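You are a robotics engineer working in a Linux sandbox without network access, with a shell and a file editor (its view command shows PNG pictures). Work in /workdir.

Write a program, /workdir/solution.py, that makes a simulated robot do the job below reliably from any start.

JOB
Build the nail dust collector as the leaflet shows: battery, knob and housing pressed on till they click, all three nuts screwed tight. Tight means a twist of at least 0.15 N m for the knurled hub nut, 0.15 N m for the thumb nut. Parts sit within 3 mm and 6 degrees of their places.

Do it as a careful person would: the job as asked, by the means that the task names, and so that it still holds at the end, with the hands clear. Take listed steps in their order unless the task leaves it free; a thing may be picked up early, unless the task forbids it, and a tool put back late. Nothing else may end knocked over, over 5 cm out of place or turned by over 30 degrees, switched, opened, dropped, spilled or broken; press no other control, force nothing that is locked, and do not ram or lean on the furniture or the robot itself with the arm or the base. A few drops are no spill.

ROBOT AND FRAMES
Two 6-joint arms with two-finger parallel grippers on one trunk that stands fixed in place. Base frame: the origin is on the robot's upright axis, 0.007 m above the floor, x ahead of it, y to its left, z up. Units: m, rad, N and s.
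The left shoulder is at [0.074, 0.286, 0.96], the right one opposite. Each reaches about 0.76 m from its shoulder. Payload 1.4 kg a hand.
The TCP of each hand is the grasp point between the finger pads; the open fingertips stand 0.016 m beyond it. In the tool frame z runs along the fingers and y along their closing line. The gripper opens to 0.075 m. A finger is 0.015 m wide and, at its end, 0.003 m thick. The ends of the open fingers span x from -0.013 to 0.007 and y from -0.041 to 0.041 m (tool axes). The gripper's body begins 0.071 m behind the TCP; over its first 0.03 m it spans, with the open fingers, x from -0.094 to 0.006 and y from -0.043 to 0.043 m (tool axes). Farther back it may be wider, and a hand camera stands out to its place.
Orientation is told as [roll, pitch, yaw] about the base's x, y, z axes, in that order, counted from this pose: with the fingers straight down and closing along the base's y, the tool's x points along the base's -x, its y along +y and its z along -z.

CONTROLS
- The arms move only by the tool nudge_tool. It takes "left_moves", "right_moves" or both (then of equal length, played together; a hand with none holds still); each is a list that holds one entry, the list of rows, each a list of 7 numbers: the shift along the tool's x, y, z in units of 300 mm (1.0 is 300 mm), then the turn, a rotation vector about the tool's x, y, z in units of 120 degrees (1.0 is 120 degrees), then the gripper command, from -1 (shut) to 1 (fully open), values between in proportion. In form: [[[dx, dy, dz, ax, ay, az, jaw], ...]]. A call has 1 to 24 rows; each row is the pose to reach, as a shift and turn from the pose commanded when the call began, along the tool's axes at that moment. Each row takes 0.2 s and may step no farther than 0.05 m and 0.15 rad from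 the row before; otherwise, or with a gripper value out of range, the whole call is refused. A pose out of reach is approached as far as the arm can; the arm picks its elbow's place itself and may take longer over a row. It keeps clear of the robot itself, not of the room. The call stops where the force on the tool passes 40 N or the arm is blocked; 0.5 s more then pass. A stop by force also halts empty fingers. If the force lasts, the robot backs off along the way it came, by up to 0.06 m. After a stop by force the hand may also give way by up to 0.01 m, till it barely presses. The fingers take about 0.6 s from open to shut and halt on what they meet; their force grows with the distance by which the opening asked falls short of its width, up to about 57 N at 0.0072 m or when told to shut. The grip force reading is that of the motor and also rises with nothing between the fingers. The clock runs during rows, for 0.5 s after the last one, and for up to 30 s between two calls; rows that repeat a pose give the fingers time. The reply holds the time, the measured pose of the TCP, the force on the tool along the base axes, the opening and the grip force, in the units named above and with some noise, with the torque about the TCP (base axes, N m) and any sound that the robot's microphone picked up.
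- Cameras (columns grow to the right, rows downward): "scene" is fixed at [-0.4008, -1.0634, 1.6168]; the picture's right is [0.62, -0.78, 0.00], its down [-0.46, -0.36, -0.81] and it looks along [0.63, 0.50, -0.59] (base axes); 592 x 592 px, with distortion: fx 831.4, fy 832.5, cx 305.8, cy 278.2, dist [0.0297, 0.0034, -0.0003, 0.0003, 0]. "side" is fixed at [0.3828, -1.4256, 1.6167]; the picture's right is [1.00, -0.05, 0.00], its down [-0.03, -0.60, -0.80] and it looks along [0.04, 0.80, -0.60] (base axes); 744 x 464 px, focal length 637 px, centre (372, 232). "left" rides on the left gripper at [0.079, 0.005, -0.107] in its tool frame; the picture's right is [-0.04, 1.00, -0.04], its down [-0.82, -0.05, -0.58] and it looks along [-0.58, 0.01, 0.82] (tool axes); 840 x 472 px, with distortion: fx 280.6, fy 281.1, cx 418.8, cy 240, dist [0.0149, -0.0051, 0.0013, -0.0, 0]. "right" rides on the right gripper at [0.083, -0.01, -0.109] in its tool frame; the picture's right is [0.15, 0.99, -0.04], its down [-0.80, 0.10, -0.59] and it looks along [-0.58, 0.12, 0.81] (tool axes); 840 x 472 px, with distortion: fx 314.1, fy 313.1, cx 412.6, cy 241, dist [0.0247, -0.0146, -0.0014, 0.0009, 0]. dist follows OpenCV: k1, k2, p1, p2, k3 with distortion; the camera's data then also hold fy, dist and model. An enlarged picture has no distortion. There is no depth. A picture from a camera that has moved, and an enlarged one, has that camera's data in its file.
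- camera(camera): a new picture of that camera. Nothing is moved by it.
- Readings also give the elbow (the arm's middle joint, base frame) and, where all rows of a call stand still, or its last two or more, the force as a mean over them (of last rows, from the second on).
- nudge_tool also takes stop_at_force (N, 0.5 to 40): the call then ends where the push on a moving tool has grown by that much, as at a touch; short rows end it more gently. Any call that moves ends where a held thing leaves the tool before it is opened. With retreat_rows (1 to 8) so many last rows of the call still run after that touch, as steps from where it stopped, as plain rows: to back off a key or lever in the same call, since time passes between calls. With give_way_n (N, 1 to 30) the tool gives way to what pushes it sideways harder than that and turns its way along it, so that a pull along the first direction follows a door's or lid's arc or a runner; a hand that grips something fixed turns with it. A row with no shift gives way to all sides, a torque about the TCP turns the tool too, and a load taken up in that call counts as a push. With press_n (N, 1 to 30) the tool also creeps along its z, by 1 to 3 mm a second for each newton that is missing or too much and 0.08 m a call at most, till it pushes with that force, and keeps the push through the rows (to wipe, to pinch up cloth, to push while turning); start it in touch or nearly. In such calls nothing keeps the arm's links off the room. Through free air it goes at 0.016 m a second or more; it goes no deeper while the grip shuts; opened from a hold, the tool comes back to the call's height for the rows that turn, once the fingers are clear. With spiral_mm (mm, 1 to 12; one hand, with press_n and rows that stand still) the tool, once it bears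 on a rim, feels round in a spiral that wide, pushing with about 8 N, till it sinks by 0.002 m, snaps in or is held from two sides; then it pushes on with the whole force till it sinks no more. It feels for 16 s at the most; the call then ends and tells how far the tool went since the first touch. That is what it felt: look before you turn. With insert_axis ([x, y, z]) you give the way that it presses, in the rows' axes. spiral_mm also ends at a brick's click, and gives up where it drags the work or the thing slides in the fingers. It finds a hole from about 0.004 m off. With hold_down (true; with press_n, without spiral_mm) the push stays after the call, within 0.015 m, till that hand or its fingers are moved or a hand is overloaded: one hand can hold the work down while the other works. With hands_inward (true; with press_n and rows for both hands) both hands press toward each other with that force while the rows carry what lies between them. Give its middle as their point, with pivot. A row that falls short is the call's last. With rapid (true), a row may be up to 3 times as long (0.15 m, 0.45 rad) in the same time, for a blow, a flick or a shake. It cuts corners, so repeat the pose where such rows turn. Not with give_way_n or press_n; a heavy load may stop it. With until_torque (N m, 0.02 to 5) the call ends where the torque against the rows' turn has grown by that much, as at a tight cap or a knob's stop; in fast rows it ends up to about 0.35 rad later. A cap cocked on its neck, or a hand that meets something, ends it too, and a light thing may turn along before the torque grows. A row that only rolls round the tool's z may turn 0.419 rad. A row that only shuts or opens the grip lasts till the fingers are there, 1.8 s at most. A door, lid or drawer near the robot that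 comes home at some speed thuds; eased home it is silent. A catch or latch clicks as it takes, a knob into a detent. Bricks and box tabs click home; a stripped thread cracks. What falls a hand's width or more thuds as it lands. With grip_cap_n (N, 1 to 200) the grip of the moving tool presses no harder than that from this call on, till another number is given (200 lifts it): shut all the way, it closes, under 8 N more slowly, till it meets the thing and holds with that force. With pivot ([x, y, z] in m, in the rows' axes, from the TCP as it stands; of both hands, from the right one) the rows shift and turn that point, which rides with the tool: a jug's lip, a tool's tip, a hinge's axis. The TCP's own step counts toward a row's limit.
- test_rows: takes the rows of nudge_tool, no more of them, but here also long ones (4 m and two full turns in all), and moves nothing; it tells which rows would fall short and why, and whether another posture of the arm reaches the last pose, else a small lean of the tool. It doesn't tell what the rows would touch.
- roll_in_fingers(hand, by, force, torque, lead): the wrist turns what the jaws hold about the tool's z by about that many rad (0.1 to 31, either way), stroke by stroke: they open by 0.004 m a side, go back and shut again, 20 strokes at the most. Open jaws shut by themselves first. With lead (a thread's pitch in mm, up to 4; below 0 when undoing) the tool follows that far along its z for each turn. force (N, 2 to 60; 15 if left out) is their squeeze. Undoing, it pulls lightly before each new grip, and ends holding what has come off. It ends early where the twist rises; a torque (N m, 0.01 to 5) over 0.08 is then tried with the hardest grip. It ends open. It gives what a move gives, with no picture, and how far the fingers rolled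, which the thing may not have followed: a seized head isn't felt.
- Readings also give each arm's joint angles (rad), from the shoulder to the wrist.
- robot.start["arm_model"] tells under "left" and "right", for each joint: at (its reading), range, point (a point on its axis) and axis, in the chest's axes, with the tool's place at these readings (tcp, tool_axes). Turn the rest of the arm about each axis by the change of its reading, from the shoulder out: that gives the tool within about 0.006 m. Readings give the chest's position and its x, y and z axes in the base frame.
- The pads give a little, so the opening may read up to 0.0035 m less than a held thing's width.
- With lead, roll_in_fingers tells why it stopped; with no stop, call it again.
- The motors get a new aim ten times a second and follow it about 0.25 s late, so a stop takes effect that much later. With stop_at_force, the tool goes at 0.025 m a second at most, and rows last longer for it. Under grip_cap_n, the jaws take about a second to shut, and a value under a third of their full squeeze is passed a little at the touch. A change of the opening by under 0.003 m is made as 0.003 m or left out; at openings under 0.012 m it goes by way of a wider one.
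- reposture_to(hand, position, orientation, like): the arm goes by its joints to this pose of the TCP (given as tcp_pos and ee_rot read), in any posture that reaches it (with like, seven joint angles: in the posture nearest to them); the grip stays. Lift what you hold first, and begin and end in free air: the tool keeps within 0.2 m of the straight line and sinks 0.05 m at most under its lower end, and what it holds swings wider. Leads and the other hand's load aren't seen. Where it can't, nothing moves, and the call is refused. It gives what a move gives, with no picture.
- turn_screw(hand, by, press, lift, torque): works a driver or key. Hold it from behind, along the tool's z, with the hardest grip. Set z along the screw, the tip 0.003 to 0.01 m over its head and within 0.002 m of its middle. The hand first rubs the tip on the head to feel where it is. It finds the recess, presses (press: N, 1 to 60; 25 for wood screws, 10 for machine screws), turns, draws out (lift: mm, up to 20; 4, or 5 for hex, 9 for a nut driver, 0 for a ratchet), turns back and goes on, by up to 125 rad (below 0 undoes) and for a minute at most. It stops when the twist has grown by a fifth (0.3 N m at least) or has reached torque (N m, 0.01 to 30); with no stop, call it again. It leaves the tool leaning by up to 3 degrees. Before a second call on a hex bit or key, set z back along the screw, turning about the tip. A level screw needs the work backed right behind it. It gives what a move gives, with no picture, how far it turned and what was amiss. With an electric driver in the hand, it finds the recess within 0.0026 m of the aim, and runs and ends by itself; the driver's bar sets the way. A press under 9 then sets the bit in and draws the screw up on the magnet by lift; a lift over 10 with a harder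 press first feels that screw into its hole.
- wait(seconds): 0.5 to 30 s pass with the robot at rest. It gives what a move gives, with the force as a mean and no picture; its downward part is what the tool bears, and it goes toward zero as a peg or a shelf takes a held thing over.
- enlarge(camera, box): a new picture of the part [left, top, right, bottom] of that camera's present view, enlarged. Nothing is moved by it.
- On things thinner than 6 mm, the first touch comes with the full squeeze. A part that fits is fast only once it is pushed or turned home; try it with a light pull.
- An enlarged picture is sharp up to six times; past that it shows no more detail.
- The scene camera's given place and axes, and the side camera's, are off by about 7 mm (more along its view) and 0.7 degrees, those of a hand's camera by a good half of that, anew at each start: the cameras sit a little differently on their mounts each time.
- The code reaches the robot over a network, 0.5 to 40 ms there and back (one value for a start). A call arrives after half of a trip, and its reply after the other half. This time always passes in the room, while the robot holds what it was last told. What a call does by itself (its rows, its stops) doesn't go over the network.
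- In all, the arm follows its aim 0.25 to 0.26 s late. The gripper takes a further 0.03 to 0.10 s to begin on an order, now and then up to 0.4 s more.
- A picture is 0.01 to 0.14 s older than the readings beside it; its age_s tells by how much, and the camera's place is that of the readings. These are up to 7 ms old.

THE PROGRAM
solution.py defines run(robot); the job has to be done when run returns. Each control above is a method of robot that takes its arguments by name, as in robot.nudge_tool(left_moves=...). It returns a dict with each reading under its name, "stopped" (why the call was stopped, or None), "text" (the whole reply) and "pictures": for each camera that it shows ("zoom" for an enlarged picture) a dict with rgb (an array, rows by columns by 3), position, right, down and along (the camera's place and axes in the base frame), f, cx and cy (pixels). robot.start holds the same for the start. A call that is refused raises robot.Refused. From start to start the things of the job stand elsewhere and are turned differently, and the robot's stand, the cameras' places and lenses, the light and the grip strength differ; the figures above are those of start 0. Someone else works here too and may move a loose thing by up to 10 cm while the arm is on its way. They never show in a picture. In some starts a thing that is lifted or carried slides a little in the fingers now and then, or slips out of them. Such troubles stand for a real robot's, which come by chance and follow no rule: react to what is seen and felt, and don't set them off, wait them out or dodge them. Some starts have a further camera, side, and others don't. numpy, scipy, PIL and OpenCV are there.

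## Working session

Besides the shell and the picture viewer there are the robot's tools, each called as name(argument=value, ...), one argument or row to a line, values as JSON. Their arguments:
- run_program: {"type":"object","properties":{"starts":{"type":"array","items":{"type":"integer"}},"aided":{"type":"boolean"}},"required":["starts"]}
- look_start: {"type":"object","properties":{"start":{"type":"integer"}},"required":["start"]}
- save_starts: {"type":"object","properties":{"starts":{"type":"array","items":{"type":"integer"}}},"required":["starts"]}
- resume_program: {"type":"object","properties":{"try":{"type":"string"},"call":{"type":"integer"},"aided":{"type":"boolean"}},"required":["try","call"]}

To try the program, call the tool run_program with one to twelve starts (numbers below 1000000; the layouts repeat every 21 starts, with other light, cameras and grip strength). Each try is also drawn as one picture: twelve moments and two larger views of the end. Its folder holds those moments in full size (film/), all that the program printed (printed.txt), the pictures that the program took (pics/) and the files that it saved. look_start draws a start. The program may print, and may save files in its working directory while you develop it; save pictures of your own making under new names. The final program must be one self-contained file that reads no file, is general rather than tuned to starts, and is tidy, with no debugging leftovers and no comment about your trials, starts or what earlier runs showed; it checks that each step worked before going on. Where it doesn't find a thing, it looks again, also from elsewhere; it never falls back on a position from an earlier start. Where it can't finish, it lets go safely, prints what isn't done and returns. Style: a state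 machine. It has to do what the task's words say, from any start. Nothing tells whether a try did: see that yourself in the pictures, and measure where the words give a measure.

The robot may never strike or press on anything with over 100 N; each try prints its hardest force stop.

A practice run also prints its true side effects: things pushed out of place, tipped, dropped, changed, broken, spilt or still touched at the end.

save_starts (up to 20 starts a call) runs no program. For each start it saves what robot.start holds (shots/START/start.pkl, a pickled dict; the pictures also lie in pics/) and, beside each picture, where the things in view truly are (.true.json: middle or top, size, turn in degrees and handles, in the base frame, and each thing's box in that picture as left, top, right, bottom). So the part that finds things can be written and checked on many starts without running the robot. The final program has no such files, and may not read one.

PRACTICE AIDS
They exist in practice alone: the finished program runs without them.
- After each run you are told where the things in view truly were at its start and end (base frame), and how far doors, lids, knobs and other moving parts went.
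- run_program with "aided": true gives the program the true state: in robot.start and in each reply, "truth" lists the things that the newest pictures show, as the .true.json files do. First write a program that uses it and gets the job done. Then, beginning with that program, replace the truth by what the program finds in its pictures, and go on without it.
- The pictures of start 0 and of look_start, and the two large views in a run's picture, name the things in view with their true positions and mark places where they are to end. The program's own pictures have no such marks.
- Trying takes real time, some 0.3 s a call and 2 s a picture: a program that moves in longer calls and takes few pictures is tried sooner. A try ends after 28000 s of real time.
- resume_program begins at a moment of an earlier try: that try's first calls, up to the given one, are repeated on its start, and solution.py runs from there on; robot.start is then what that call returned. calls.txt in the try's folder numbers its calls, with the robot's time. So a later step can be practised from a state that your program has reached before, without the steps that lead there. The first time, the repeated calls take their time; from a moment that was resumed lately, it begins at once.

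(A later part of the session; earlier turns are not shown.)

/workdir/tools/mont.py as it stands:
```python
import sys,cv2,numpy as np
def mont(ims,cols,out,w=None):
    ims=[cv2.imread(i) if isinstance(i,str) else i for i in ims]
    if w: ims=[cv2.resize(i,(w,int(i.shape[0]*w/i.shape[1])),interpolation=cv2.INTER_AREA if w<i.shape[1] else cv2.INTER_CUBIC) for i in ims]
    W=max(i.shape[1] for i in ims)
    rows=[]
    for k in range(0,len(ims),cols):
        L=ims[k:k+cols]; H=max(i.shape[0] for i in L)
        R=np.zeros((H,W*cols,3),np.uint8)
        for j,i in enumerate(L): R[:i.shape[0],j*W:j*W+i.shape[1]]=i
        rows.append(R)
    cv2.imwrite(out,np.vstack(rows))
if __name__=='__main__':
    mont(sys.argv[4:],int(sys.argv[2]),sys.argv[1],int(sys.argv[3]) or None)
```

```bash
cd /workdir; D=$(ls -d runs/* | tail -1); cat $D/printed.txt | head -c 9000; ls $D $D/pics/*.png | head -30
```

```text
/workdir/runs/006_start0 True 2
5 real 1.09 1.6 None [] [-1.6  0.2  0.6] [-0.23  0.12 -0.23] [-2.5, 0.1, 0.1] [0.0, 0.01, -0.02] [0.054, 0.447, 0.0, 1.513, 1.183, 1.574, 0.058]
time: 1.6
left_tcp_pos: [0.2714, 0.0335, 0.9827]
left_ee_rot: [-0.002, -0.004, -0.002]
left_contact_force: [0.5, -0.5, 1.5]
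left_ft_torque: [-0.01, -0.01, 0.04]
left_gripper_width: 0.0749
left_grip_force: 0.1
left_joint angles: [0.808, 0.377, 0.0, 1.365, 1.398, 1.573, 0.805]
left_elbow: [0.1409, 0.2149, 1.2059]
right_tcp_pos: [0.3984, -0.2798, 0.9206]
right_ee_rot: [-0.004, 0.002, -0.004]
right_contact_force: [-2.5, 0.1, 0.1]
right_ft_torque: [0.0, 0.01, -0.02]
right_gripper_width: 0.0749
right_grip_force: 0.1
right_joint angles: [0.054, 0.447, 0.0, 1.513, 1.183, 1.574, 0.058]
right_elbow: [0.194, -0.2928, 1.1976]
right joints allow a turn about the tool's z of: [2.094, -2.094]
chest position: [-0.0001, 0.0, 0.96]
chest axes: [[1.0, 0.0, 0.0], [0.0, 1.0, 0.0], [0.0, 0.0, 1.0]]
dict_keys(['stopped', 'text', 'time', 'left_tcp_pos', 'left_ee_rot', 'left_contact_force', 'left_ft_torque', 'left_gripper_width', 'left_grip_force', 'left_joint angles', 'left_elbow', 'right_tcp_pos', 'right_ee_rot', 'right_contact_force', 'right_ft_torque', 'right_gripper_width', 'right_grip_force', 'right_joint angles', 'right_elbow', "right joints allow a turn about the tool's z of", 'chest position', 'chest axes', 'pictures'])
cam 0.70
taken dict_keys(['stopped', 'text', 'taken', 'pictures'])
4 real 0.94 2.9 None [] [ 0.   0.1 -0.6] [-0.29 -0.17 -0.23] [-5.2, -0.9, -0.3] [-0.03, -0.04, 0.0] [0.061, 1.077, 0.0, 0.717, 1.346, 1.576, 0.065]
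cam 0.68
2 real 1.17 3.9 None [] [-7.5 -1.   5.6] [-0.4  -0.29 -0.17] [-2.1, -0.2, 1.5] [-0.02, 0.04, -0.02] [0.058, 1.328, 0.0, 0.353, 1.456, 1.578, 0.061]
cam 0.68
1 real 1.21 5.1 None [] [-7.2 -0.7  5.1] [-0.   -0.11 -0.23] [0.1, 0.3, 0.4] [-0.02, 0.01, 0.03] [0.056, 1.368, 0.0, 0.272, 1.497, 1.571, 0.059]
cam 0.84
zoom 0.5669808387756348
1 real 0.51 5.8 None [] [-7.5 -0.3  5.7] [-0.11 -0.11 -0.11] [1.2, -0.6, -0.9] [0.01, 0.02, 0.0] [0.058, 1.368, 0.0, 0.271, 1.501, 1.573, 0.059]
1 real 0.56 6.6 None [] [-7.2 -0.5  5.1] [ 0.   -0.11  0.  ] [0.2, 0.0, 0.9] [0.0, -0.01, -0.03] [0.059, 1.372, 0.0, 0.267, 1.501, 1.571, 0.061]
1 real 0.56 7.3 None [] [-6.7 -0.6  5.6] [ 0.   -0.29  0.  ] [0.9, -0.7, -0.6] [0.01, 0.0, -0.02] [0.061, 1.372, 0.0, 0.262, 1.503, 1.571, 0.061]
1 real 0.52 8.1 None [] [-7.6 -0.3  5. ] [ 0.   -0.11  0.  ] [-1.6, 0.1, 0.2] [0.02, 0.04, 0.01] [0.065, 1.372, 0.0, 0.267, 1.503, 1.571, 0.065]
1 real 0.56 8.8 None [] [-8.5 -0.4  5.5] [-0.11  0.17  0.  ] [0.9, -0.3, -1.7] [-0.01, 0.02, 0.0] [0.066, 1.367, 0.0, 0.276, 1.501, 1.573, 0.065]
1 real 0.52 9.5 None [] [-9.1 -0.5  5.3] [-0.11  0.17  0.  ] [1.3, -0.4, -1.1] [-0.01, 0.01, 0.02] [0.068, 1.36, 0.0, 0.291, 1.494, 1.573, 0.068]
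1 real 0.52 10.2 None [] [-9.1 -1.   5. ] [-0.11  0.17 -0.11] [2.6, 0.3, -1.7] [0.01, -0.01, -0.03] [0.068, 1.356, 0.0, 0.3, 1.491, 1.573, 0.07]
1 real 0.83 11.0 None [] [-9.2 -0.7  4.5] [-0.11  0.29  0.  ] [1.4, -0.2, 0.5] [0.0, 0.04, -0.03] [0.072, 1.358, 0.0, 0.3, 1.489, 1.573, 0.072]
1 real 0.48 11.7 None [] [-7.9 -0.7  6.2] [-0.11 -0.11 -0.11] [-0.8, -0.1, 2.1] [-0.02, -0.06, -0.01] [0.07, 1.36, 0.0, 0.286, 1.494, 1.573, 0.072]
1 real 0.46 12.4 None [] [-8.   0.   6.6] [-0.11 -0.11 -0.23] [1.0, 0.1, -0.8] [-0.04, -0.04, 0.01] [0.068, 1.36, 0.0, 0.286, 1.494, 1.573, 0.072]
1 real 0.47 13.2 None [] [-7.9  0.1  6.4] [-0.11  0.   -0.23] [0.2, 0.0, -0.1] [-0.01, 0.0, 0.01] [0.066, 1.358, 0.0, 0.29, 1.494, 1.573, 0.072]
1 real 0.48 13.9 None [] [-7.7  0.4  6.3] [-0.11 -0.11 -0.29] [-0.6, -0.9, -0.6] [-0.02, -0.02, -0.01] [0.066, 1.361, 0.0, 0.283, 1.496, 1.573, 0.07]
1 real 0.48 14.6 None [] [-8.   1.3  6.3] [-0.11 -0.11 -0.29] [-0.6, 0.0, 0.8] [0.0, -0.01, -0.01] [0.065, 1.36, 0.0, 0.286, 1.496, 1.573, 0.07]
1 real 0.48 15.4 None [] [-8.3  0.6  5.6] [-0.11  0.11 -0.29] [0.0, 0.2, -0.6] [0.02, 0.02, -0.03] [0.063, 1.36, 0.0, 0.29, 1.494, 1.573, 0.068]
1 real 0.88 16.1 None [] [-7.   0.3  6.5] [-0.12 -0.17 -0.29] [0.8, 0.4, -0.4] [0.01, -0.04, -0.07] [0.059, 1.365, 0.0, 0.276, 1.497, 1.573, 0.065]
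1 real 0.51 16.8 None [] [-6.9  0.2  5.8] [-0.   -0.17 -0.29] [0.9, 0.0, -0.7] [-0.02, -0.01, -0.05] [0.058, 1.367, 0.0, 0.272, 1.499, 1.573, 0.061]
1 real 0.50 17.6 None [] [-7.9 -0.1  4.4] [ 0.    0.   -0.17] [-0.6, -0.1, -0.1] [-0.03, -0.02, 0.0] [0.058, 1.37, 0.0, 0.265, 1.506, 1.571, 0.061]
1 real 0.49 18.3 None [] [-7.9  0.2  3.2] [ 0.    0.   -0.17] [-1.0, 0.5, 0.6] [-0.03, -0.05, 0.01] [0.058, 1.372, 0.0, 0.26, 1.511, 1.571, 0.061]
1 real 0.56 19.0 None [] [-5.5  0.4  7.2] [ 0.23 -0.92  0.  ] [-0.3, -1.1, 0.5] [0.0, -0.03, -0.01] [0.056, 1.361, 0.0, 0.255, 1.51, 1.569, 0.058]
1 real 0.52 19.7 None [] [-6.7 -0.1  6.7] [ 0.23 -0.69  0.  ] [-0.4, 0.1, 1.4] [0.01, -0.02, 0.0] [0.056, 1.361, 0.0, 0.25, 1.52, 1.569, 0.058]
1 real 0.48 20.5 None [] [-7.7 -0.3  6.9] [ 0.23 -0.57  0.  ] [-1.1, 0.0, 1.1] [0.03, -0.04, 0.0] [0.056, 1.358, 0.0, 0.246, 1.527, 1.569, 0.058]
1 real 0.76 21.2 None [] [-8.1  0.1  6.9] [ 0.   -0.52  0.  ] [-0.8, -0.9, 0.7] [0.0, -0.04, 0.03] [0.058, 1.356, 0.0, 0.241, 1.534, 1.571, 0.056]
1 real 0.51 21.9 None [] [-8.5 -0.1  4.4] [ 0.  -0.4  0. ] [0.6, 0.2, -0.6] [-0.02, -0.01, 0.02] [0.058, 1.358, 0.0, 0.241, 1.536, 1.571, 0.056]
1 real 0.57 22.7 None [] [-11.2  -0.1   1.7] [0.   0.29 0.  ] [0.0, 0.2, -1.6] [0.01, 0.06, -0.04] [0.056, 1.36, 0.0, 0.243, 1.546, 1.571, 0.056]
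4 real 1.03 24.0 None [] [-7.9  0.1  3.5] [ 0.26 -0.1  -0.05] [3.9, -0.5, 0.0] [-0.05, 0.04, 0.0] [0.063, 0.791, 0.0, 1.412, 0.503, 1.592, 0.059]
cam 0.69
4 real 0.96 25.4 None [] [-8.9 -0.2  4.2] [-0.   -0.31  0.01] [-2.5, 1.0, 0.1] [-0.03, 0.02, -0.01] [0.031, 0.805, 0.0, 1.379, 0.564, 1.37, -0.452]
cam 0.73
wait 6.655924558639526 time: 35.9
left_tcp_pos: [0.2714, 0.0335, 0.9827]
left_ee_rot: [-0.002, -0.004, -0.002]
left_contact_force: [0.2, -0.5, 0.3]
left_mean force: [-0.03, -0.14, -0.04]
left_ft_torque: [0.03, 0.0, -0.02]
left_gripper_width: 0.0749
left_grip_force: 0.0
left_joint angles: [0.808, 0.377, 0.0, 1.365, 1.398, 1.573, 0.805]
left_elbow: [0.1409, 0.2149, 1.2059]
right_tcp_pos: [0.5611, -0.2703, 0.8143]
right_ee_rot: [-0.003, -0.442, 0.523]
right_contact_force: [-2.0, 0.4, -0.4]
right_mean force: [-2.23, 0.14, 0.12]
right_ft_torque: [0.0, -0.01, -0.03]
right_gripper_width: 0.0382
right_grip_force: 0.0
right_joint angles: [0.031, 0.805, 0.0, 1.379, 0.562, 1.37, -0.452]
right_elbow: [0.2699, -0.2928, 1.143]
chest position: [-0.0001, 0.0, 0.96]
chest axes: [[1.0, 0.0, 0.0], [0.0, 1.0, 0.0], [0.0, 0.0, 1.0]]
{'stopped': None, 'text': "right hand would fall short: row 1 (row 1: the arm can't take that pose from this posture; short by 0.207 m and 0.0 rad; no clear posture reaches the last pose from here)", 'right hand would fall short': "row 1 (row 1: the arm can't take that pose from this posture; short by 0.207 m and 0.0 rad; no clear posture reaches the last pose from here)", 'pictures': {}}
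runs/006_start0/pics/000_left.png
runs/006_start0/pics/000_right.png
runs/006_start0/pics/000_scene.png
runs/006_start0/pics/000_side.png
runs/006_start0/pics/002_right.png
runs/006_start0/pics/004_right.png
runs/006_start0/pics/006_right.png
runs/006_start0/pics/009_right.png
runs/006_start0/pics/010_zoom.png
runs/006_start0/pics/039_right.png
runs/006_start0/pics/041_right.png

runs/006_start0:
calls.txt
film
film.png
pics
printed.txt
solution.py
```

```bash
cd /workdir; P=runs/006_start0/pics; python3 tools/mont.py pics/a.png 2 0 $P/00[2469]_right.png $P/010_zoom.png $P/039_right.png
```

```text
(no output)
```

View /workdir/pics/a.png

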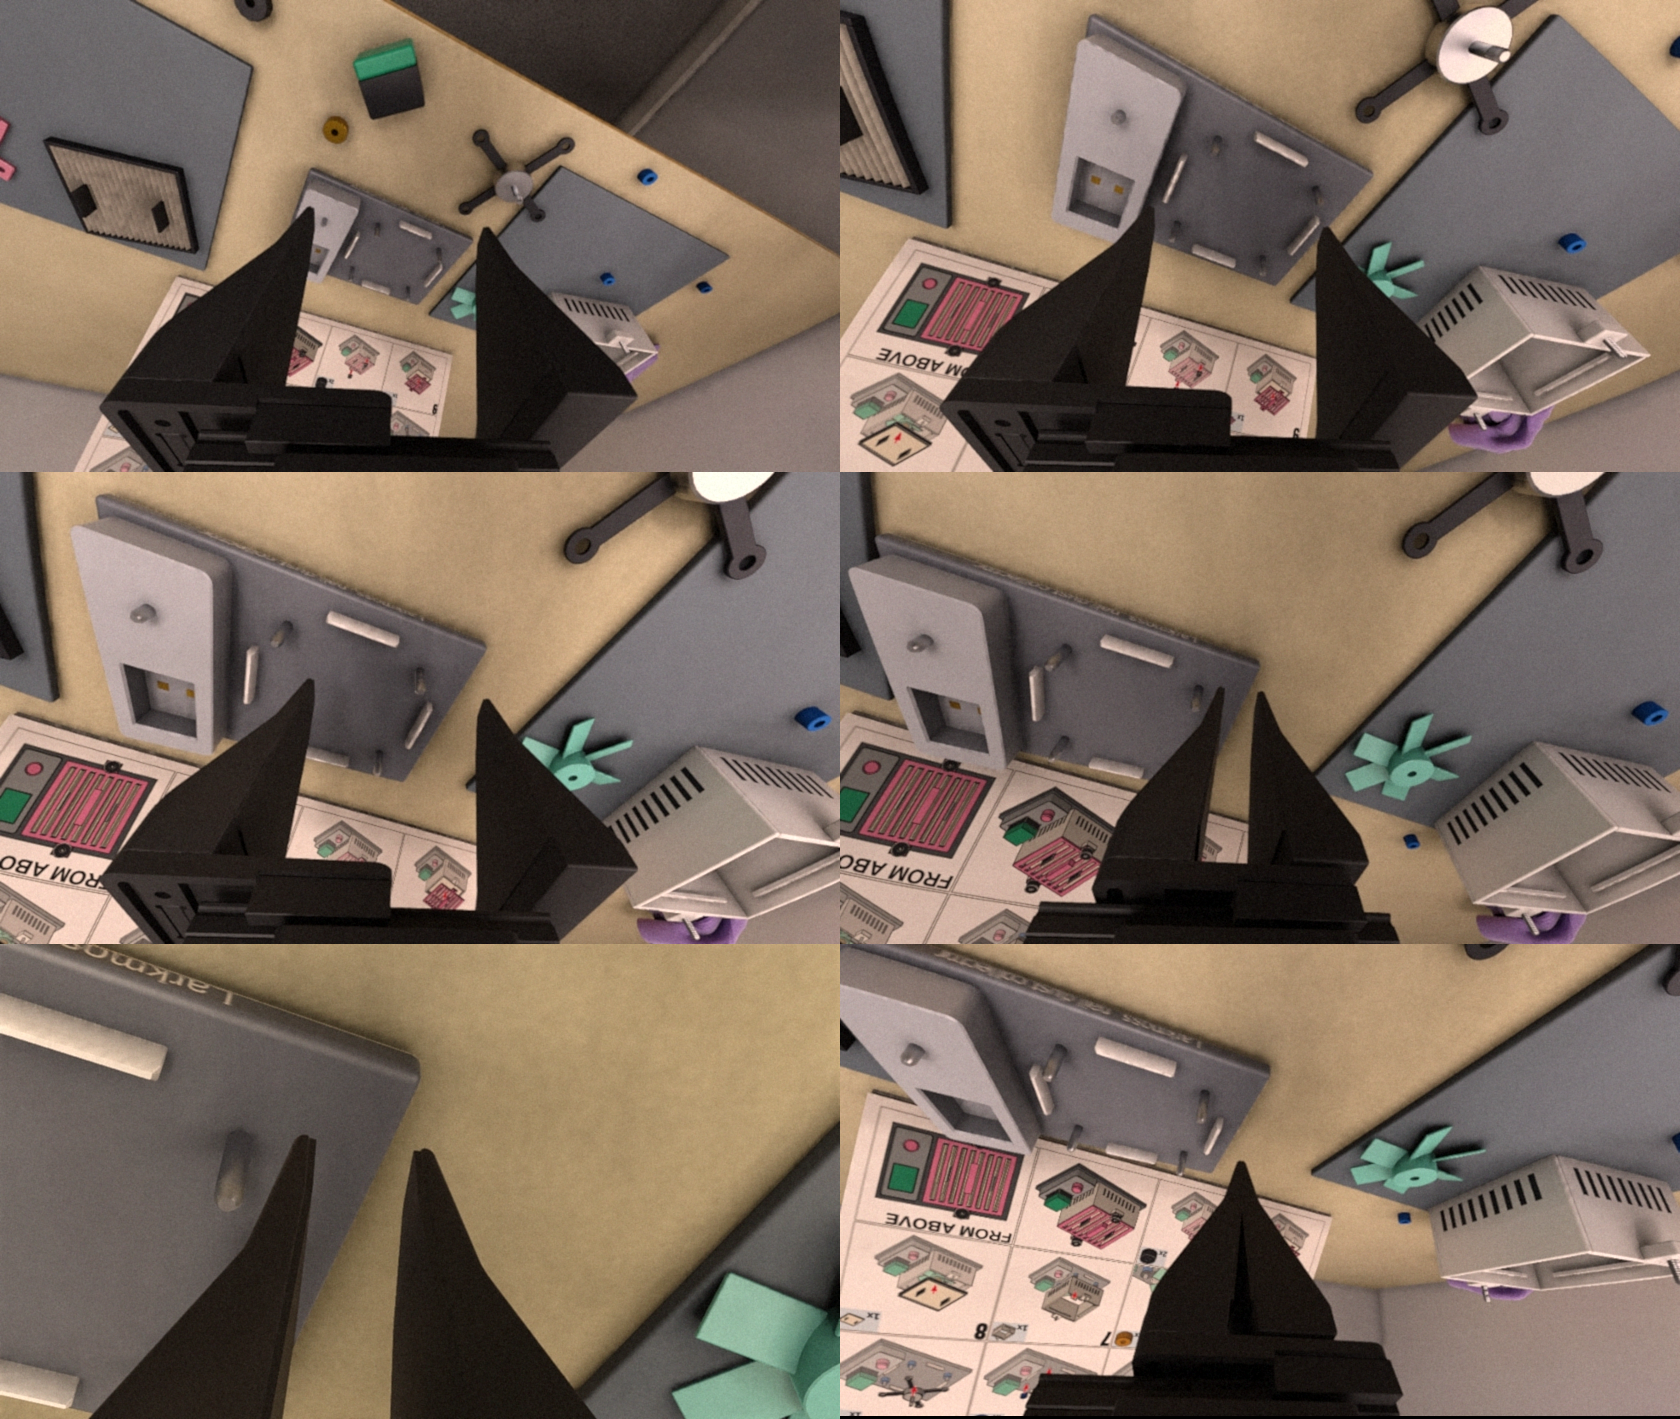

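```bash
cd /workdir; mkdir -p src; cat > /tmp/kin.py <<'E'
import numpy as np,pickle
from scipy.spatial.transform import Rotation as Rot
def Rx(a): c,s=np.cos(a),np.sin(a); return np.array([[1,0,0],[0,c,-s],[0,s,c]])
def Ry(a): c,s=np.cos(a),np.sin(a); return np.array([[c,0,s],[0,1,0],[-s,0,c]])
def Rz(a): c,s=np.cos(a),np.sin(a); return np.array([[c,-s,0],[s,c,0],[0,0,1]])
for st in (0,1,2,21):
  d=pickle.load(open(f'/workdir/shots/{st}/start.pkl','rb'))
  for h in('left','right'):
    m=d['arm_model'][h]
    # bring to canonical config
    q=np.array([0,0,0,0,0,np.pi/2,0]); R=np.eye(3);t=np.zeros(3);P=[];A=[]
    for i in range(7):
        p=R@m['point'][i]+t;a=R@m['axis'][i];P.append(p);A.append(a)
        if i==2: continue
        Q=Rot.from_rotvec(a/np.linalg.norm(a)*(q[i]-m['at'][i])).as_matrix()
        R=Q@R;t=Q@(t-p)+p
    print(h,np.round(P,4)[[0,1,3,4,5,6]].tolist(),(R@m['tcp']+t).round(4),(R@np.array(m['tool_axes']).T).round(3).tolist(), d['chest position'])
print(np.round(A,3))
L2,L3,c3,L4,L5,ox=.264,.2522,.2402,.074,.166,.044
lo=np.array([-2.58,-1.536,.035,-1.536,-1.536,-2.06]);hi=np.array([3.02,2.06,3.05,1.536,1.536,2.06])
def ik(p,R):
    W=p-R@[ox,0,L5]; q1=np.arctan2(W[1],W[0]); M=Rz(-q1)@R
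    a4=np.arctan2(M[0,2],M[2,2])%(2*np.pi); q5=-np.arcsin(M[1,2]); q6=np.arctan2(M[1,0],M[1,1])
    r=np.hypot(W[0],W[1])-.02-L4*np.sin(a4); z=W[2]-L4*np.cos(a4)
    c=(r*r+z*z-L2**2-L3**2)/(2*L2*L3)
    if c>np.cos(.3): return None
    e=np.arccos(c); q2=np.arctan2(r,z)-np.arctan2(L3*np.sin(e),L2+L3*np.cos(e)); q3=e+c3
    q=np.array([q1,q2,q3,a4-q2-q3,q5,q6])
    return q if (q>lo+.03).all() and (q<hi-.03).all() else None
for z in (.755,.85):
  print('z',z,'rows tilt, cols yaw 0..180')
  for t in range(-90,91,15):
    row=[]
    for y in range(0,181,15):
        R=Rz(np.radians(y))@Ry(-np.radians(t))@np.diag([-1,1,-1])
        ok=[r for r in np.arange(.15,.8,.005) if ik(np.array([r,0,z-.96]),R) is not None]
        row.append('%2d-%2d'%(ok[0]*100+.5,ok[-1]*100+.5) if ok else '  -  ')
    print('%4d'%t,' '.join(row))
E
python3 /tmp/kin.py
```

```text
left [[0.06, 0.3, -0.0409], [0.08, 0.2999, 0.0], [0.08, 0.3, 0.264], [0.02, 0.3, 0.509], [-0.0194, 0.3, 0.5829], [0.0201, 0.3, 0.6183]] [0.0641 0.3    0.7493] [[1.0, -0.0, -0.0], [0.0, 1.0, 0.0], [0.0, -0.0, 1.0]] [-0.0001, 0.0, 0.96]
right [[0.06, -0.3, -0.0409], [0.08, -0.3, 0.0], [0.08, -0.3, 0.264], [0.0201, -0.3, 0.5089], [-0.0194, -0.3, 0.5829], [0.02, -0.3, 0.6182]] [ 0.0641 -0.3     0.7492] [[1.0, -0.0, 0.0], [0.0, 1.0, -0.0], [-0.0, 0.0, 1.0]] [-0.0001, 0.0, 0.96]
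left [[0.06, 0.3, -0.0409], [0.0801, 0.3, 0.0], [0.08, 0.3, 0.264], [0.02, 0.3, 0.509], [-0.0195, 0.2999, 0.583], [0.0201, 0.3, 0.6183]] [0.064  0.3    0.7494] [[1.0, -0.0, 0.0], [0.0, 1.0, 0.0], [-0.0, -0.0, 1.0]] [0.0002, 0.0002, 0.9601]
right [[0.06, -0.3, -0.0409], [0.08, -0.3, -0.0], [0.08, -0.3, 0.264], [0.02, -0.3, 0.5091], [-0.0195, -0.3, 0.583], [0.02, -0.3, 0.6184]] [ 0.064  -0.3     0.7493] [[1.0, -0.0, 0.0], [0.0, 1.0, -0.0], [-0.0, 0.0, 1.0]] [0.0002, 0.0002, 0.9601]
left [[0.06, 0.3, -0.0409], [0.08, 0.3, 0.0], [0.08, 0.3, 0.264], [0.02, 0.3, 0.5089], [-0.0195, 0.3, 0.583], [0.02, 0.3, 0.6182]] [0.064  0.3    0.7492] [[1.0, 0.0, 0.0], [-0.0, 1.0, 0.0], [-0.0, -0.0, 1.0]] [-0.0002, 0.0001, 0.96]
right [[0.06, -0.3, -0.0409], [0.08, -0.3, -0.0], [0.08, -0.2999, 0.264], [0.02, -0.3, 0.509], [-0.0195, -0.3, 0.583], [0.02, -0.3, 0.6183]] [ 0.064  -0.3     0.7494] [[1.0, 0.0, -0.0], [-0.0, 1.0, 0.0], [0.0, -0.0, 1.0]] [-0.0002, 0.0001, 0.96]
left [[0.06, 0.3, -0.0409], [0.08, 0.3, 0.0], [0.0799, 0.3, 0.264], [0.0199, 0.2999, 0.509], [-0.0196, 0.3, 0.5831], [0.0199, 0.3, 0.6183]] [0.0639 0.3    0.7494] [[1.0, -0.0, -0.0], [0.0, 1.0, 0.0], [0.0, 0.0, 1.0]] [-0.0, -0.0, 0.9601]
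right [[0.06, -0.3, -0.0409], [0.08, -0.3, 0.0], [0.08, -0.2999, 0.264], [0.02, -0.3, 0.5091], [-0.0195, -0.2999, 0.583], [0.02, -0.3, 0.6184]] [ 0.064  -0.2999  0.7493] [[1.0, -0.0, -0.0], [0.0, 1.0, 0.0], [0.0, 0.0, 1.0]] [-0.0, -0.0, 0.9601]
[[ 0.  0.  1.]
 [ 0.  1.  0.]
 [ 0.  0.  0.]
 [ 0.  1.  0.]
 [ 0.  1.  0.]
 [ 1. -0.  0.]
 [-0.  0.  1.]]
z 0.755 rows tilt, cols yaw 0..180
 -90   -     -     -     -     -   15-15 15-19 15-24 15-29 15-22 15-18 15-17   -  
 -75   -     -   15-16 15-18 15-21 15-26 15-34 15-51 15-44 15-28 15-21 15-18   -  
 -60 15-21 15-21 15-23 15-25 15-29 15-36 15-45 15-53 15-58 15-31 15-22 15-17   -  
 -45 15-28 15-28 15-30 15-33 15-37 15-43 15-49 15-55 15-61 15-32   -     -     -  
 -30 15-35 15-36 15-37 15-40 15-43 15-47 15-51 15-55 15-59 16-30   -     -     -  
 -15 15-43 15-43 15-44 15-45 15-47 15-49 15-52 15-55 15-58 17-23   -     -     -  
   0 15-49 15-49 15-49 15-50 15-51 15-52 15-53 15-54 15-55   -     -     -     -  
  15 15-55 15-55 15-55 15-54 15-54 15-53 15-53 15-52   -     -     -     -     -  
  30 20-61 19-61 18-60 16-59 15-57 15-55 15-52 30-50   -     -     -     -     -  
  45 26-67 25-66 23-65 19-63 15-59 15-55 25-51   -     -     -     -     -     -  
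  60 33-71 31-71 26-69 15-66 18-62 25-55   -     -     -     -     -     -     -  
  75 47-74 46-73 17-72 19-69 25-64 39-54   -     -     -     -     -     -     -  
  90 59-74 58-74 56-72 53-68 48-64   -     -     -     -     -     -     -     -  
z 0.85 rows tilt, cols yaw 0..180
 -90   -     -     -     -     -     -   15-17 15-22 15-27 15-22 15-18 15-17   -  
 -75   -     -     -     -   15-16 15-21 15-30 15-53 15-44 15-28 15-19 15-17   -  
 -60 15-16 15-16 15-18 15-20 15-24 15-31 15-43 15-54 15-58 15-31 15-17   -     -  
 -45 15-23 15-23 15-25 15-28 15-33 15-40 15-48 15-55 15-61 15-32   -     -     -  
 -30 15-31 15-31 15-33 15-36 15-40 15-45 15-50 15-54 15-59 15-30 15-19   -     -  
 -15 15-40 15-40 15-41 15-43 15-45 15-48 15-51 15-54 15-56 15-23   -     -     -  
   0 15-47 15-47 15-47 15-48 15-49 15-50 15-51 15-52 15-53   -     -     -     -  
  15 15-53 15-53 15-53 15-53 15-52 15-52 15-51 15-51   -     -     -     -     -  
  30 15-60 15-60 15-59 15-57 15-55 15-53 15-51 30-47   -     -     -     -     -  
  45 19-66 15-66 15-64 15-62 15-58 15-54 25-49   -     -     -     -     -     -  
  60 29-71 28-71 15-69 15-66 18-61 25-55   -     -     -     -     -     -     -  
  75 35-75 33-74 17-72 19-69 25-64 39-54   -     -     -     -     -     -     -  
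  90 54-77 53-76 51-74 47-71 43-67   -     -     -     -     -     -     -     -  /tmp/kin.py:27: RuntimeWarning: invalid value encountered in arccos
  e=np.arccos(c); q2=np.arctan2(r,z)-np.arctan2(L3*np.sin(e),L2+L3*np.cos(e)); q3=e+c3
```

```bash
cd /workdir; df -h . | tail -1; mkdir -p exp; cat > src/00_geometry.py <<'E'
"""Builds the nail dust collector with two soft arms and their hand cameras."""
import itertools
import math

import cv2
import numpy as np
from scipy import ndimage

MM = 1e-3
DEG = math.pi / 180
UP = np.array([0.0, 0.0, 1.0])


# ---------------------------------------------------------------- geometry

def rot_x(a):
    c, s = math.cos(a), math.sin(a)
    return np.array([[1, 0, 0], [0, c, -s], [0, s, c]])


def rot_y(a):
    c, s = math.cos(a), math.sin(a)
    return np.array([[c, 0, s], [0, 1, 0], [-s, 0, c]])


def rot_z(a):
    c, s = math.cos(a), math.sin(a)
    return np.array([[c, -s, 0], [s, c, 0], [0, 0, 1]])


def rot_exp(w):
    return cv2.Rodrigues(np.array(w, float))[0]


def rot_log(R):
    w = 0.5 * np.array([R[2, 1] - R[1, 2], R[0, 2] - R[2, 0], R[1, 0] - R[0, 1]])
    s, c = math.sqrt(w @ w), (R[0, 0] + R[1, 1] + R[2, 2] - 1) / 2
    if s < 1e-4:
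        return w if c > 0 else cv2.Rodrigues(np.array(R, float))[0].ravel()
    return w * (math.atan2(s, c) / s)


def pose(p=(0, 0, 0), R=None):
    T = np.eye(4)
    T[:3, 3] = p
    if R is not None:
        T[:3, :3] = R
    return T


def inv(T):
    return pose(-T[:3, :3].T @ T[:3, 3], T[:3, :3].T)


def apply(T, points):
    return np.asarray(points, float) @ T[:3, :3].T + T[:3, 3]


def shifted(T, d):
    return pose(T[:3, 3] + d, T[:3, :3])


def raised(T, dz):
    return shifted(T, UP * dz)


def nudged(T, d):
    """T shifted by d[:3] and turned about its own origin by d[3:], both in the outer frame's axes."""
    return pose(T[:3, 3] + d[:3], rot_exp(d[3:6]) @ T[:3, :3])


def gap(A, B):
    """The d for which nudged(B, d) is A."""
    return np.concatenate([A[:3, 3] - B[:3, 3], rot_log(A[:3, :3] @ B[:3, :3].T)])


def norm(v):
    return math.sqrt(np.dot(v, v))


def unit(v):
    v = np.asarray(v, float)
    return v / np.maximum(np.linalg.norm(v, axis=-1, keepdims=True), 1e-12)


def wrap(a, period=2 * math.pi):
    return (a + period / 2) % period - period / 2


def heading(v):
    return math.atan2(v[1], v[0])


def lean(T):
    return math.acos(min(1.0, max(-1.0, T[2, 2])))


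def hand_axes(yaw, tilt=0.0, roll=0.0):
    """Tool axes: fingers down, then tilted ahead (away from the camera's side) and turned about the vertical."""
    return rot_z(yaw) @ rot_y(math.pi - tilt) @ rot_z(roll)

E
cat > src/10_arm.py <<'E'

# ---------------------------------------------------------------- arm kinematics

SHOULDER_OUT, UPPER_ARM, FOREARM, ELBOW_CRANK, WRIST_LINK = 0.02, 0.264, 0.25224, 0.24017, 0.074
WRIST_TO_TCP = np.array([0.044, 0.0, 0.1663])
JOINT_LOW = np.array([-2.58, -1.53, 0.40, -1.53, -1.53, -2.05])
JOINT_HIGH = np.array([2.58, 2.05, 3.05, 1.53, 1.53, 2.05])


def forward(base, q):
    """Tool pose, and a point and the axis of every joint."""
    R1 = rot_z(q[0])
    R2 = R1 @ rot_y(q[1])
    R3 = R1 @ rot_y(q[1] + q[2] - ELBOW_CRANK)
    R4 = R1 @ rot_y(q[1] + q[2] + q[3])
    R6 = R4 @ rot_x(q[4]) @ rot_z(q[5])
    p2 = base + R1[:, 0] * SHOULDER_OUT
    p3 = p2 + R2[:, 2] * UPPER_ARM
    p4 = p3 + R3[:, 2] * FOREARM
    p5 = p4 + R4[:, 2] * WRIST_LINK
    axes = np.array([UP, R1[:, 1], R1[:, 1], R1[:, 1], R4[:, 0], R6[:, 2]])
    return pose(p5 + R6 @ WRIST_TO_TCP, R6), np.array([base, p2, p3, p4, p5, p5]), axes


def inverse(base, T, margin=0.0):
    """Joint angles for a tool pose, or None where it is out of reach."""
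    w = T[:3, 3] - T[:3, :3] @ WRIST_TO_TCP - base
    q1 = heading(w)
    M = rot_z(-q1) @ T[:3, :3]
    pitch = math.atan2(M[0, 2], M[2, 2]) % (2 * math.pi)
    r = math.hypot(w[0], w[1]) - SHOULDER_OUT - WRIST_LINK * math.sin(pitch)
    z = w[2] - WRIST_LINK * math.cos(pitch)
    c = (r * r + z * z - UPPER_ARM ** 2 - FOREARM ** 2) / (2 * UPPER_ARM * FOREARM)
    if abs(c) > 1:
        return None
    bend = math.acos(c)
    q2 = math.atan2(r, z) - math.atan2(FOREARM * math.sin(bend), UPPER_ARM + FOREARM * c)
    q3 = bend + ELBOW_CRANK
    q = np.array([q1, q2, q3, pitch - q2 - q3, -math.asin(M[1, 2]), math.atan2(M[1, 0], M[1, 1])])
    return q if (q > JOINT_LOW + margin).all() and (q < JOINT_HIGH - margin).all() else None

E
cat > exp/dev.py <<'E'

import pickle, time as _time
class Recorder:
    def __init__(s, robot):
        s._r = robot; s.start = robot.start; s.Refused = robot.Refused
        s._f = open('log.pkl', 'wb'); s._save('start', {}, robot.start); s.n = 0; s.real = 0
    def _save(s, name, kw, r):
        d = dict(r); d['pictures'] = {k: {a: b for a, b in v.items() if a != 'rgb'} for k, v in r['pictures'].items()}
        pickle.dump((name, kw, d), s._f); s._f.flush()
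    def __getattr__(s, name):
        def f(**kw):
            t = _time.time(); s.n += 1
            r = getattr(s._r, name)(**kw); s.real += _time.time() - t; s._save(name, kw, r)
            if r.get('truth'): s.truth = r['truth']
            return r
        return f
E
cat > exp/simple.py <<'E'

class SArm:
    def __init__(s, robot, h):
        s.robot, s.h = robot, h; s.sg = 1 if h == 'right' else -1
        s.base = np.array([.06, -.3 * s.sg, .96]); s.jaw = 1; s.read(robot.start); s.aim = s.T
    def read(s, r):
        s.r = r; j = r[s.h + '_joint angles']
        s.q = np.array([s.sg * j[0], j[1], j[3], j[4], s.sg * (j[5] - math.pi / 2), s.sg * j[6]])
        a = r[s.h + '_ee_rot']
        s.T = pose(r[s.h + '_tcp_pos'], rot_z(a[2]) @ rot_y(a[1]) @ rot_x(a[0]) @ rot_y(math.pi))
    def rows(s, Ts, jaw=None, **k):
        if jaw is not None: s.jaw = jaw
        for i in range(0, len(Ts), 18):
            A = inv(s.aim)
            rows = [[*((A @ T)[:3, 3] / .3), *(rot_log((A @ T)[:3, :3]) / (120 * DEG)), s.jaw] for T in Ts[i:i + 18]]
            s.read(s.robot.nudge_tool(**{s.h + '_moves': [np.array(rows).tolist()]}, **k))
            s.aim = Ts[i:i + 18][-1]
            if s.r['stopped']: print('STOP', s.r['stopped']); s.aim = s.T; return
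    def go(s, T, jaw=None, **k):
        q0, q1 = inverse(s.base, s.aim, -.15), inverse(s.base, T)
        for n in range(1, 200):
            Ts = [forward(s.base, q0 + (q1 - q0) * t)[0] for t in np.linspace(0, 1, n + 1)]
            if all(norm(gap(a, b)[:3]) < .048 and norm(gap(a, b)[3:]) < .145 for a, b in zip(Ts, Ts[1:])): break
        s.rows(Ts[1:], jaw, **k)
def campose(p): return pose(p['position'], np.array([p['right'], p['down'], p['along']]).T)
E
cat > exp/e1.py <<'E'

def run(robot):
    robot = Recorder(robot); rng = np.random.default_rng(1)
    A = {h: SArm(robot, h) for h in ('left', 'right')}
    for h, a in A.items():
        p = robot.start['pictures'][h]; a.M = inv(a.T) @ campose(p); a.p = p
    def px(a, T, X):
        c = apply(inv(T @ a.M), X); return np.array([a.p['cx'], a.p['cy']]) + a.p['f'] * c[:2] / c[2], c[2]
    def views(a, t, n, zr):
        X = np.array(t['centre']); out = []
        for _ in range(20000):
            p = X + [rng.uniform(-.2, .1), rng.uniform(-.15, .15), 0]; p[2] = rng.uniform(*zr)
            if p[0] < .25: continue
            T = pose(p, hand_axes(heading(p - a.base) + rng.uniform(-1.6, 1.6), rng.uniform(-.3, .6), rng.normal() * .2))
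            q = inverse(a.base, T, .05)
            if q is None or (T @ a.M)[2, 3] < .9: continue
            u, z = px(a, T, X)
            if z > 0 and 300 < u[0] < 520 and 90 < u[1] < 150: out.append((q[5], T))
            if len(out) == n: break
        return [T for _, T in sorted(out, key=lambda x: x[0])]
    def shoot(a, t):
        u, z = px(a, a.T, np.array(t['centre'])); r = a.p['f'] * max(t['size']) * .5 / z + 22
        robot.enlarge(camera=a.h, box=[int(max(0, u[0] - r)), int(max(0, u[1] - r)), int(min(840, u[0] + r)), int(min(472, u[1] + r))])
    A['left'].go(pose([.3, .4, 1], hand_axes(0, .3)))
    a = A['right']; truth = robot.start['truth']
    for t in truth:
        if 'board' in t['name'] or (t['name'] == 'fan damper' and norm(np.array(t['centre'])[:2] - a.base[:2]) > .45): continue
        n = 40 if 'chassis' in t['name'] else 3 if t['size'][0] < .025 else 6
        for T in views(a, t, n, (.87, .98) if t['size'][0] > .1 else (.85, .88)):
            a.go(T); print(robot.n + 1, t['name'], (gap(a.T, T) * 1e3).round(1)); shoot(a, t)
    for yaw in (-1.57, -.78, 0, .78, 1.57):
        for jaw in (1, -1):
            a.go(pose([.4, -.4, .9], hand_axes(yaw)), jaw)
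            for cam in ('scene', 'side'):
                p = robot.start['pictures'][cam]; c = apply(inv(campose(p)), a.T[:3, 3] + UP * (.09 if jaw > 0 else .03)); u = np.array([p['cx'], p['cy']]) + p['f'] * c[:2] / c[2]; r = p['f'] * (.15 if jaw > 0 else .06) / c[2]
                try: robot.enlarge(camera=cam, box=[int(u[0] - r), int(u[1] - r), int(u[0] + r), int(u[1] + r)]); print(robot.n, cam, yaw, jaw)
                except robot.Refused as e: print(e)
    print('real', robot.real)
E
cat > b <<'E'
#!/bin/bash
cd /workdir; cat src/*.py "$@" > solution.py; python3 -m py_compile solution.py; cat src/*.py > tools/lib.py; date
E
chmod +x b; ./b exp/dev.py exp/simple.py exp/e1.py
```

```text
/dev/vda        252G  1.6G   80G   2% /
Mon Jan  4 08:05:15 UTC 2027
```

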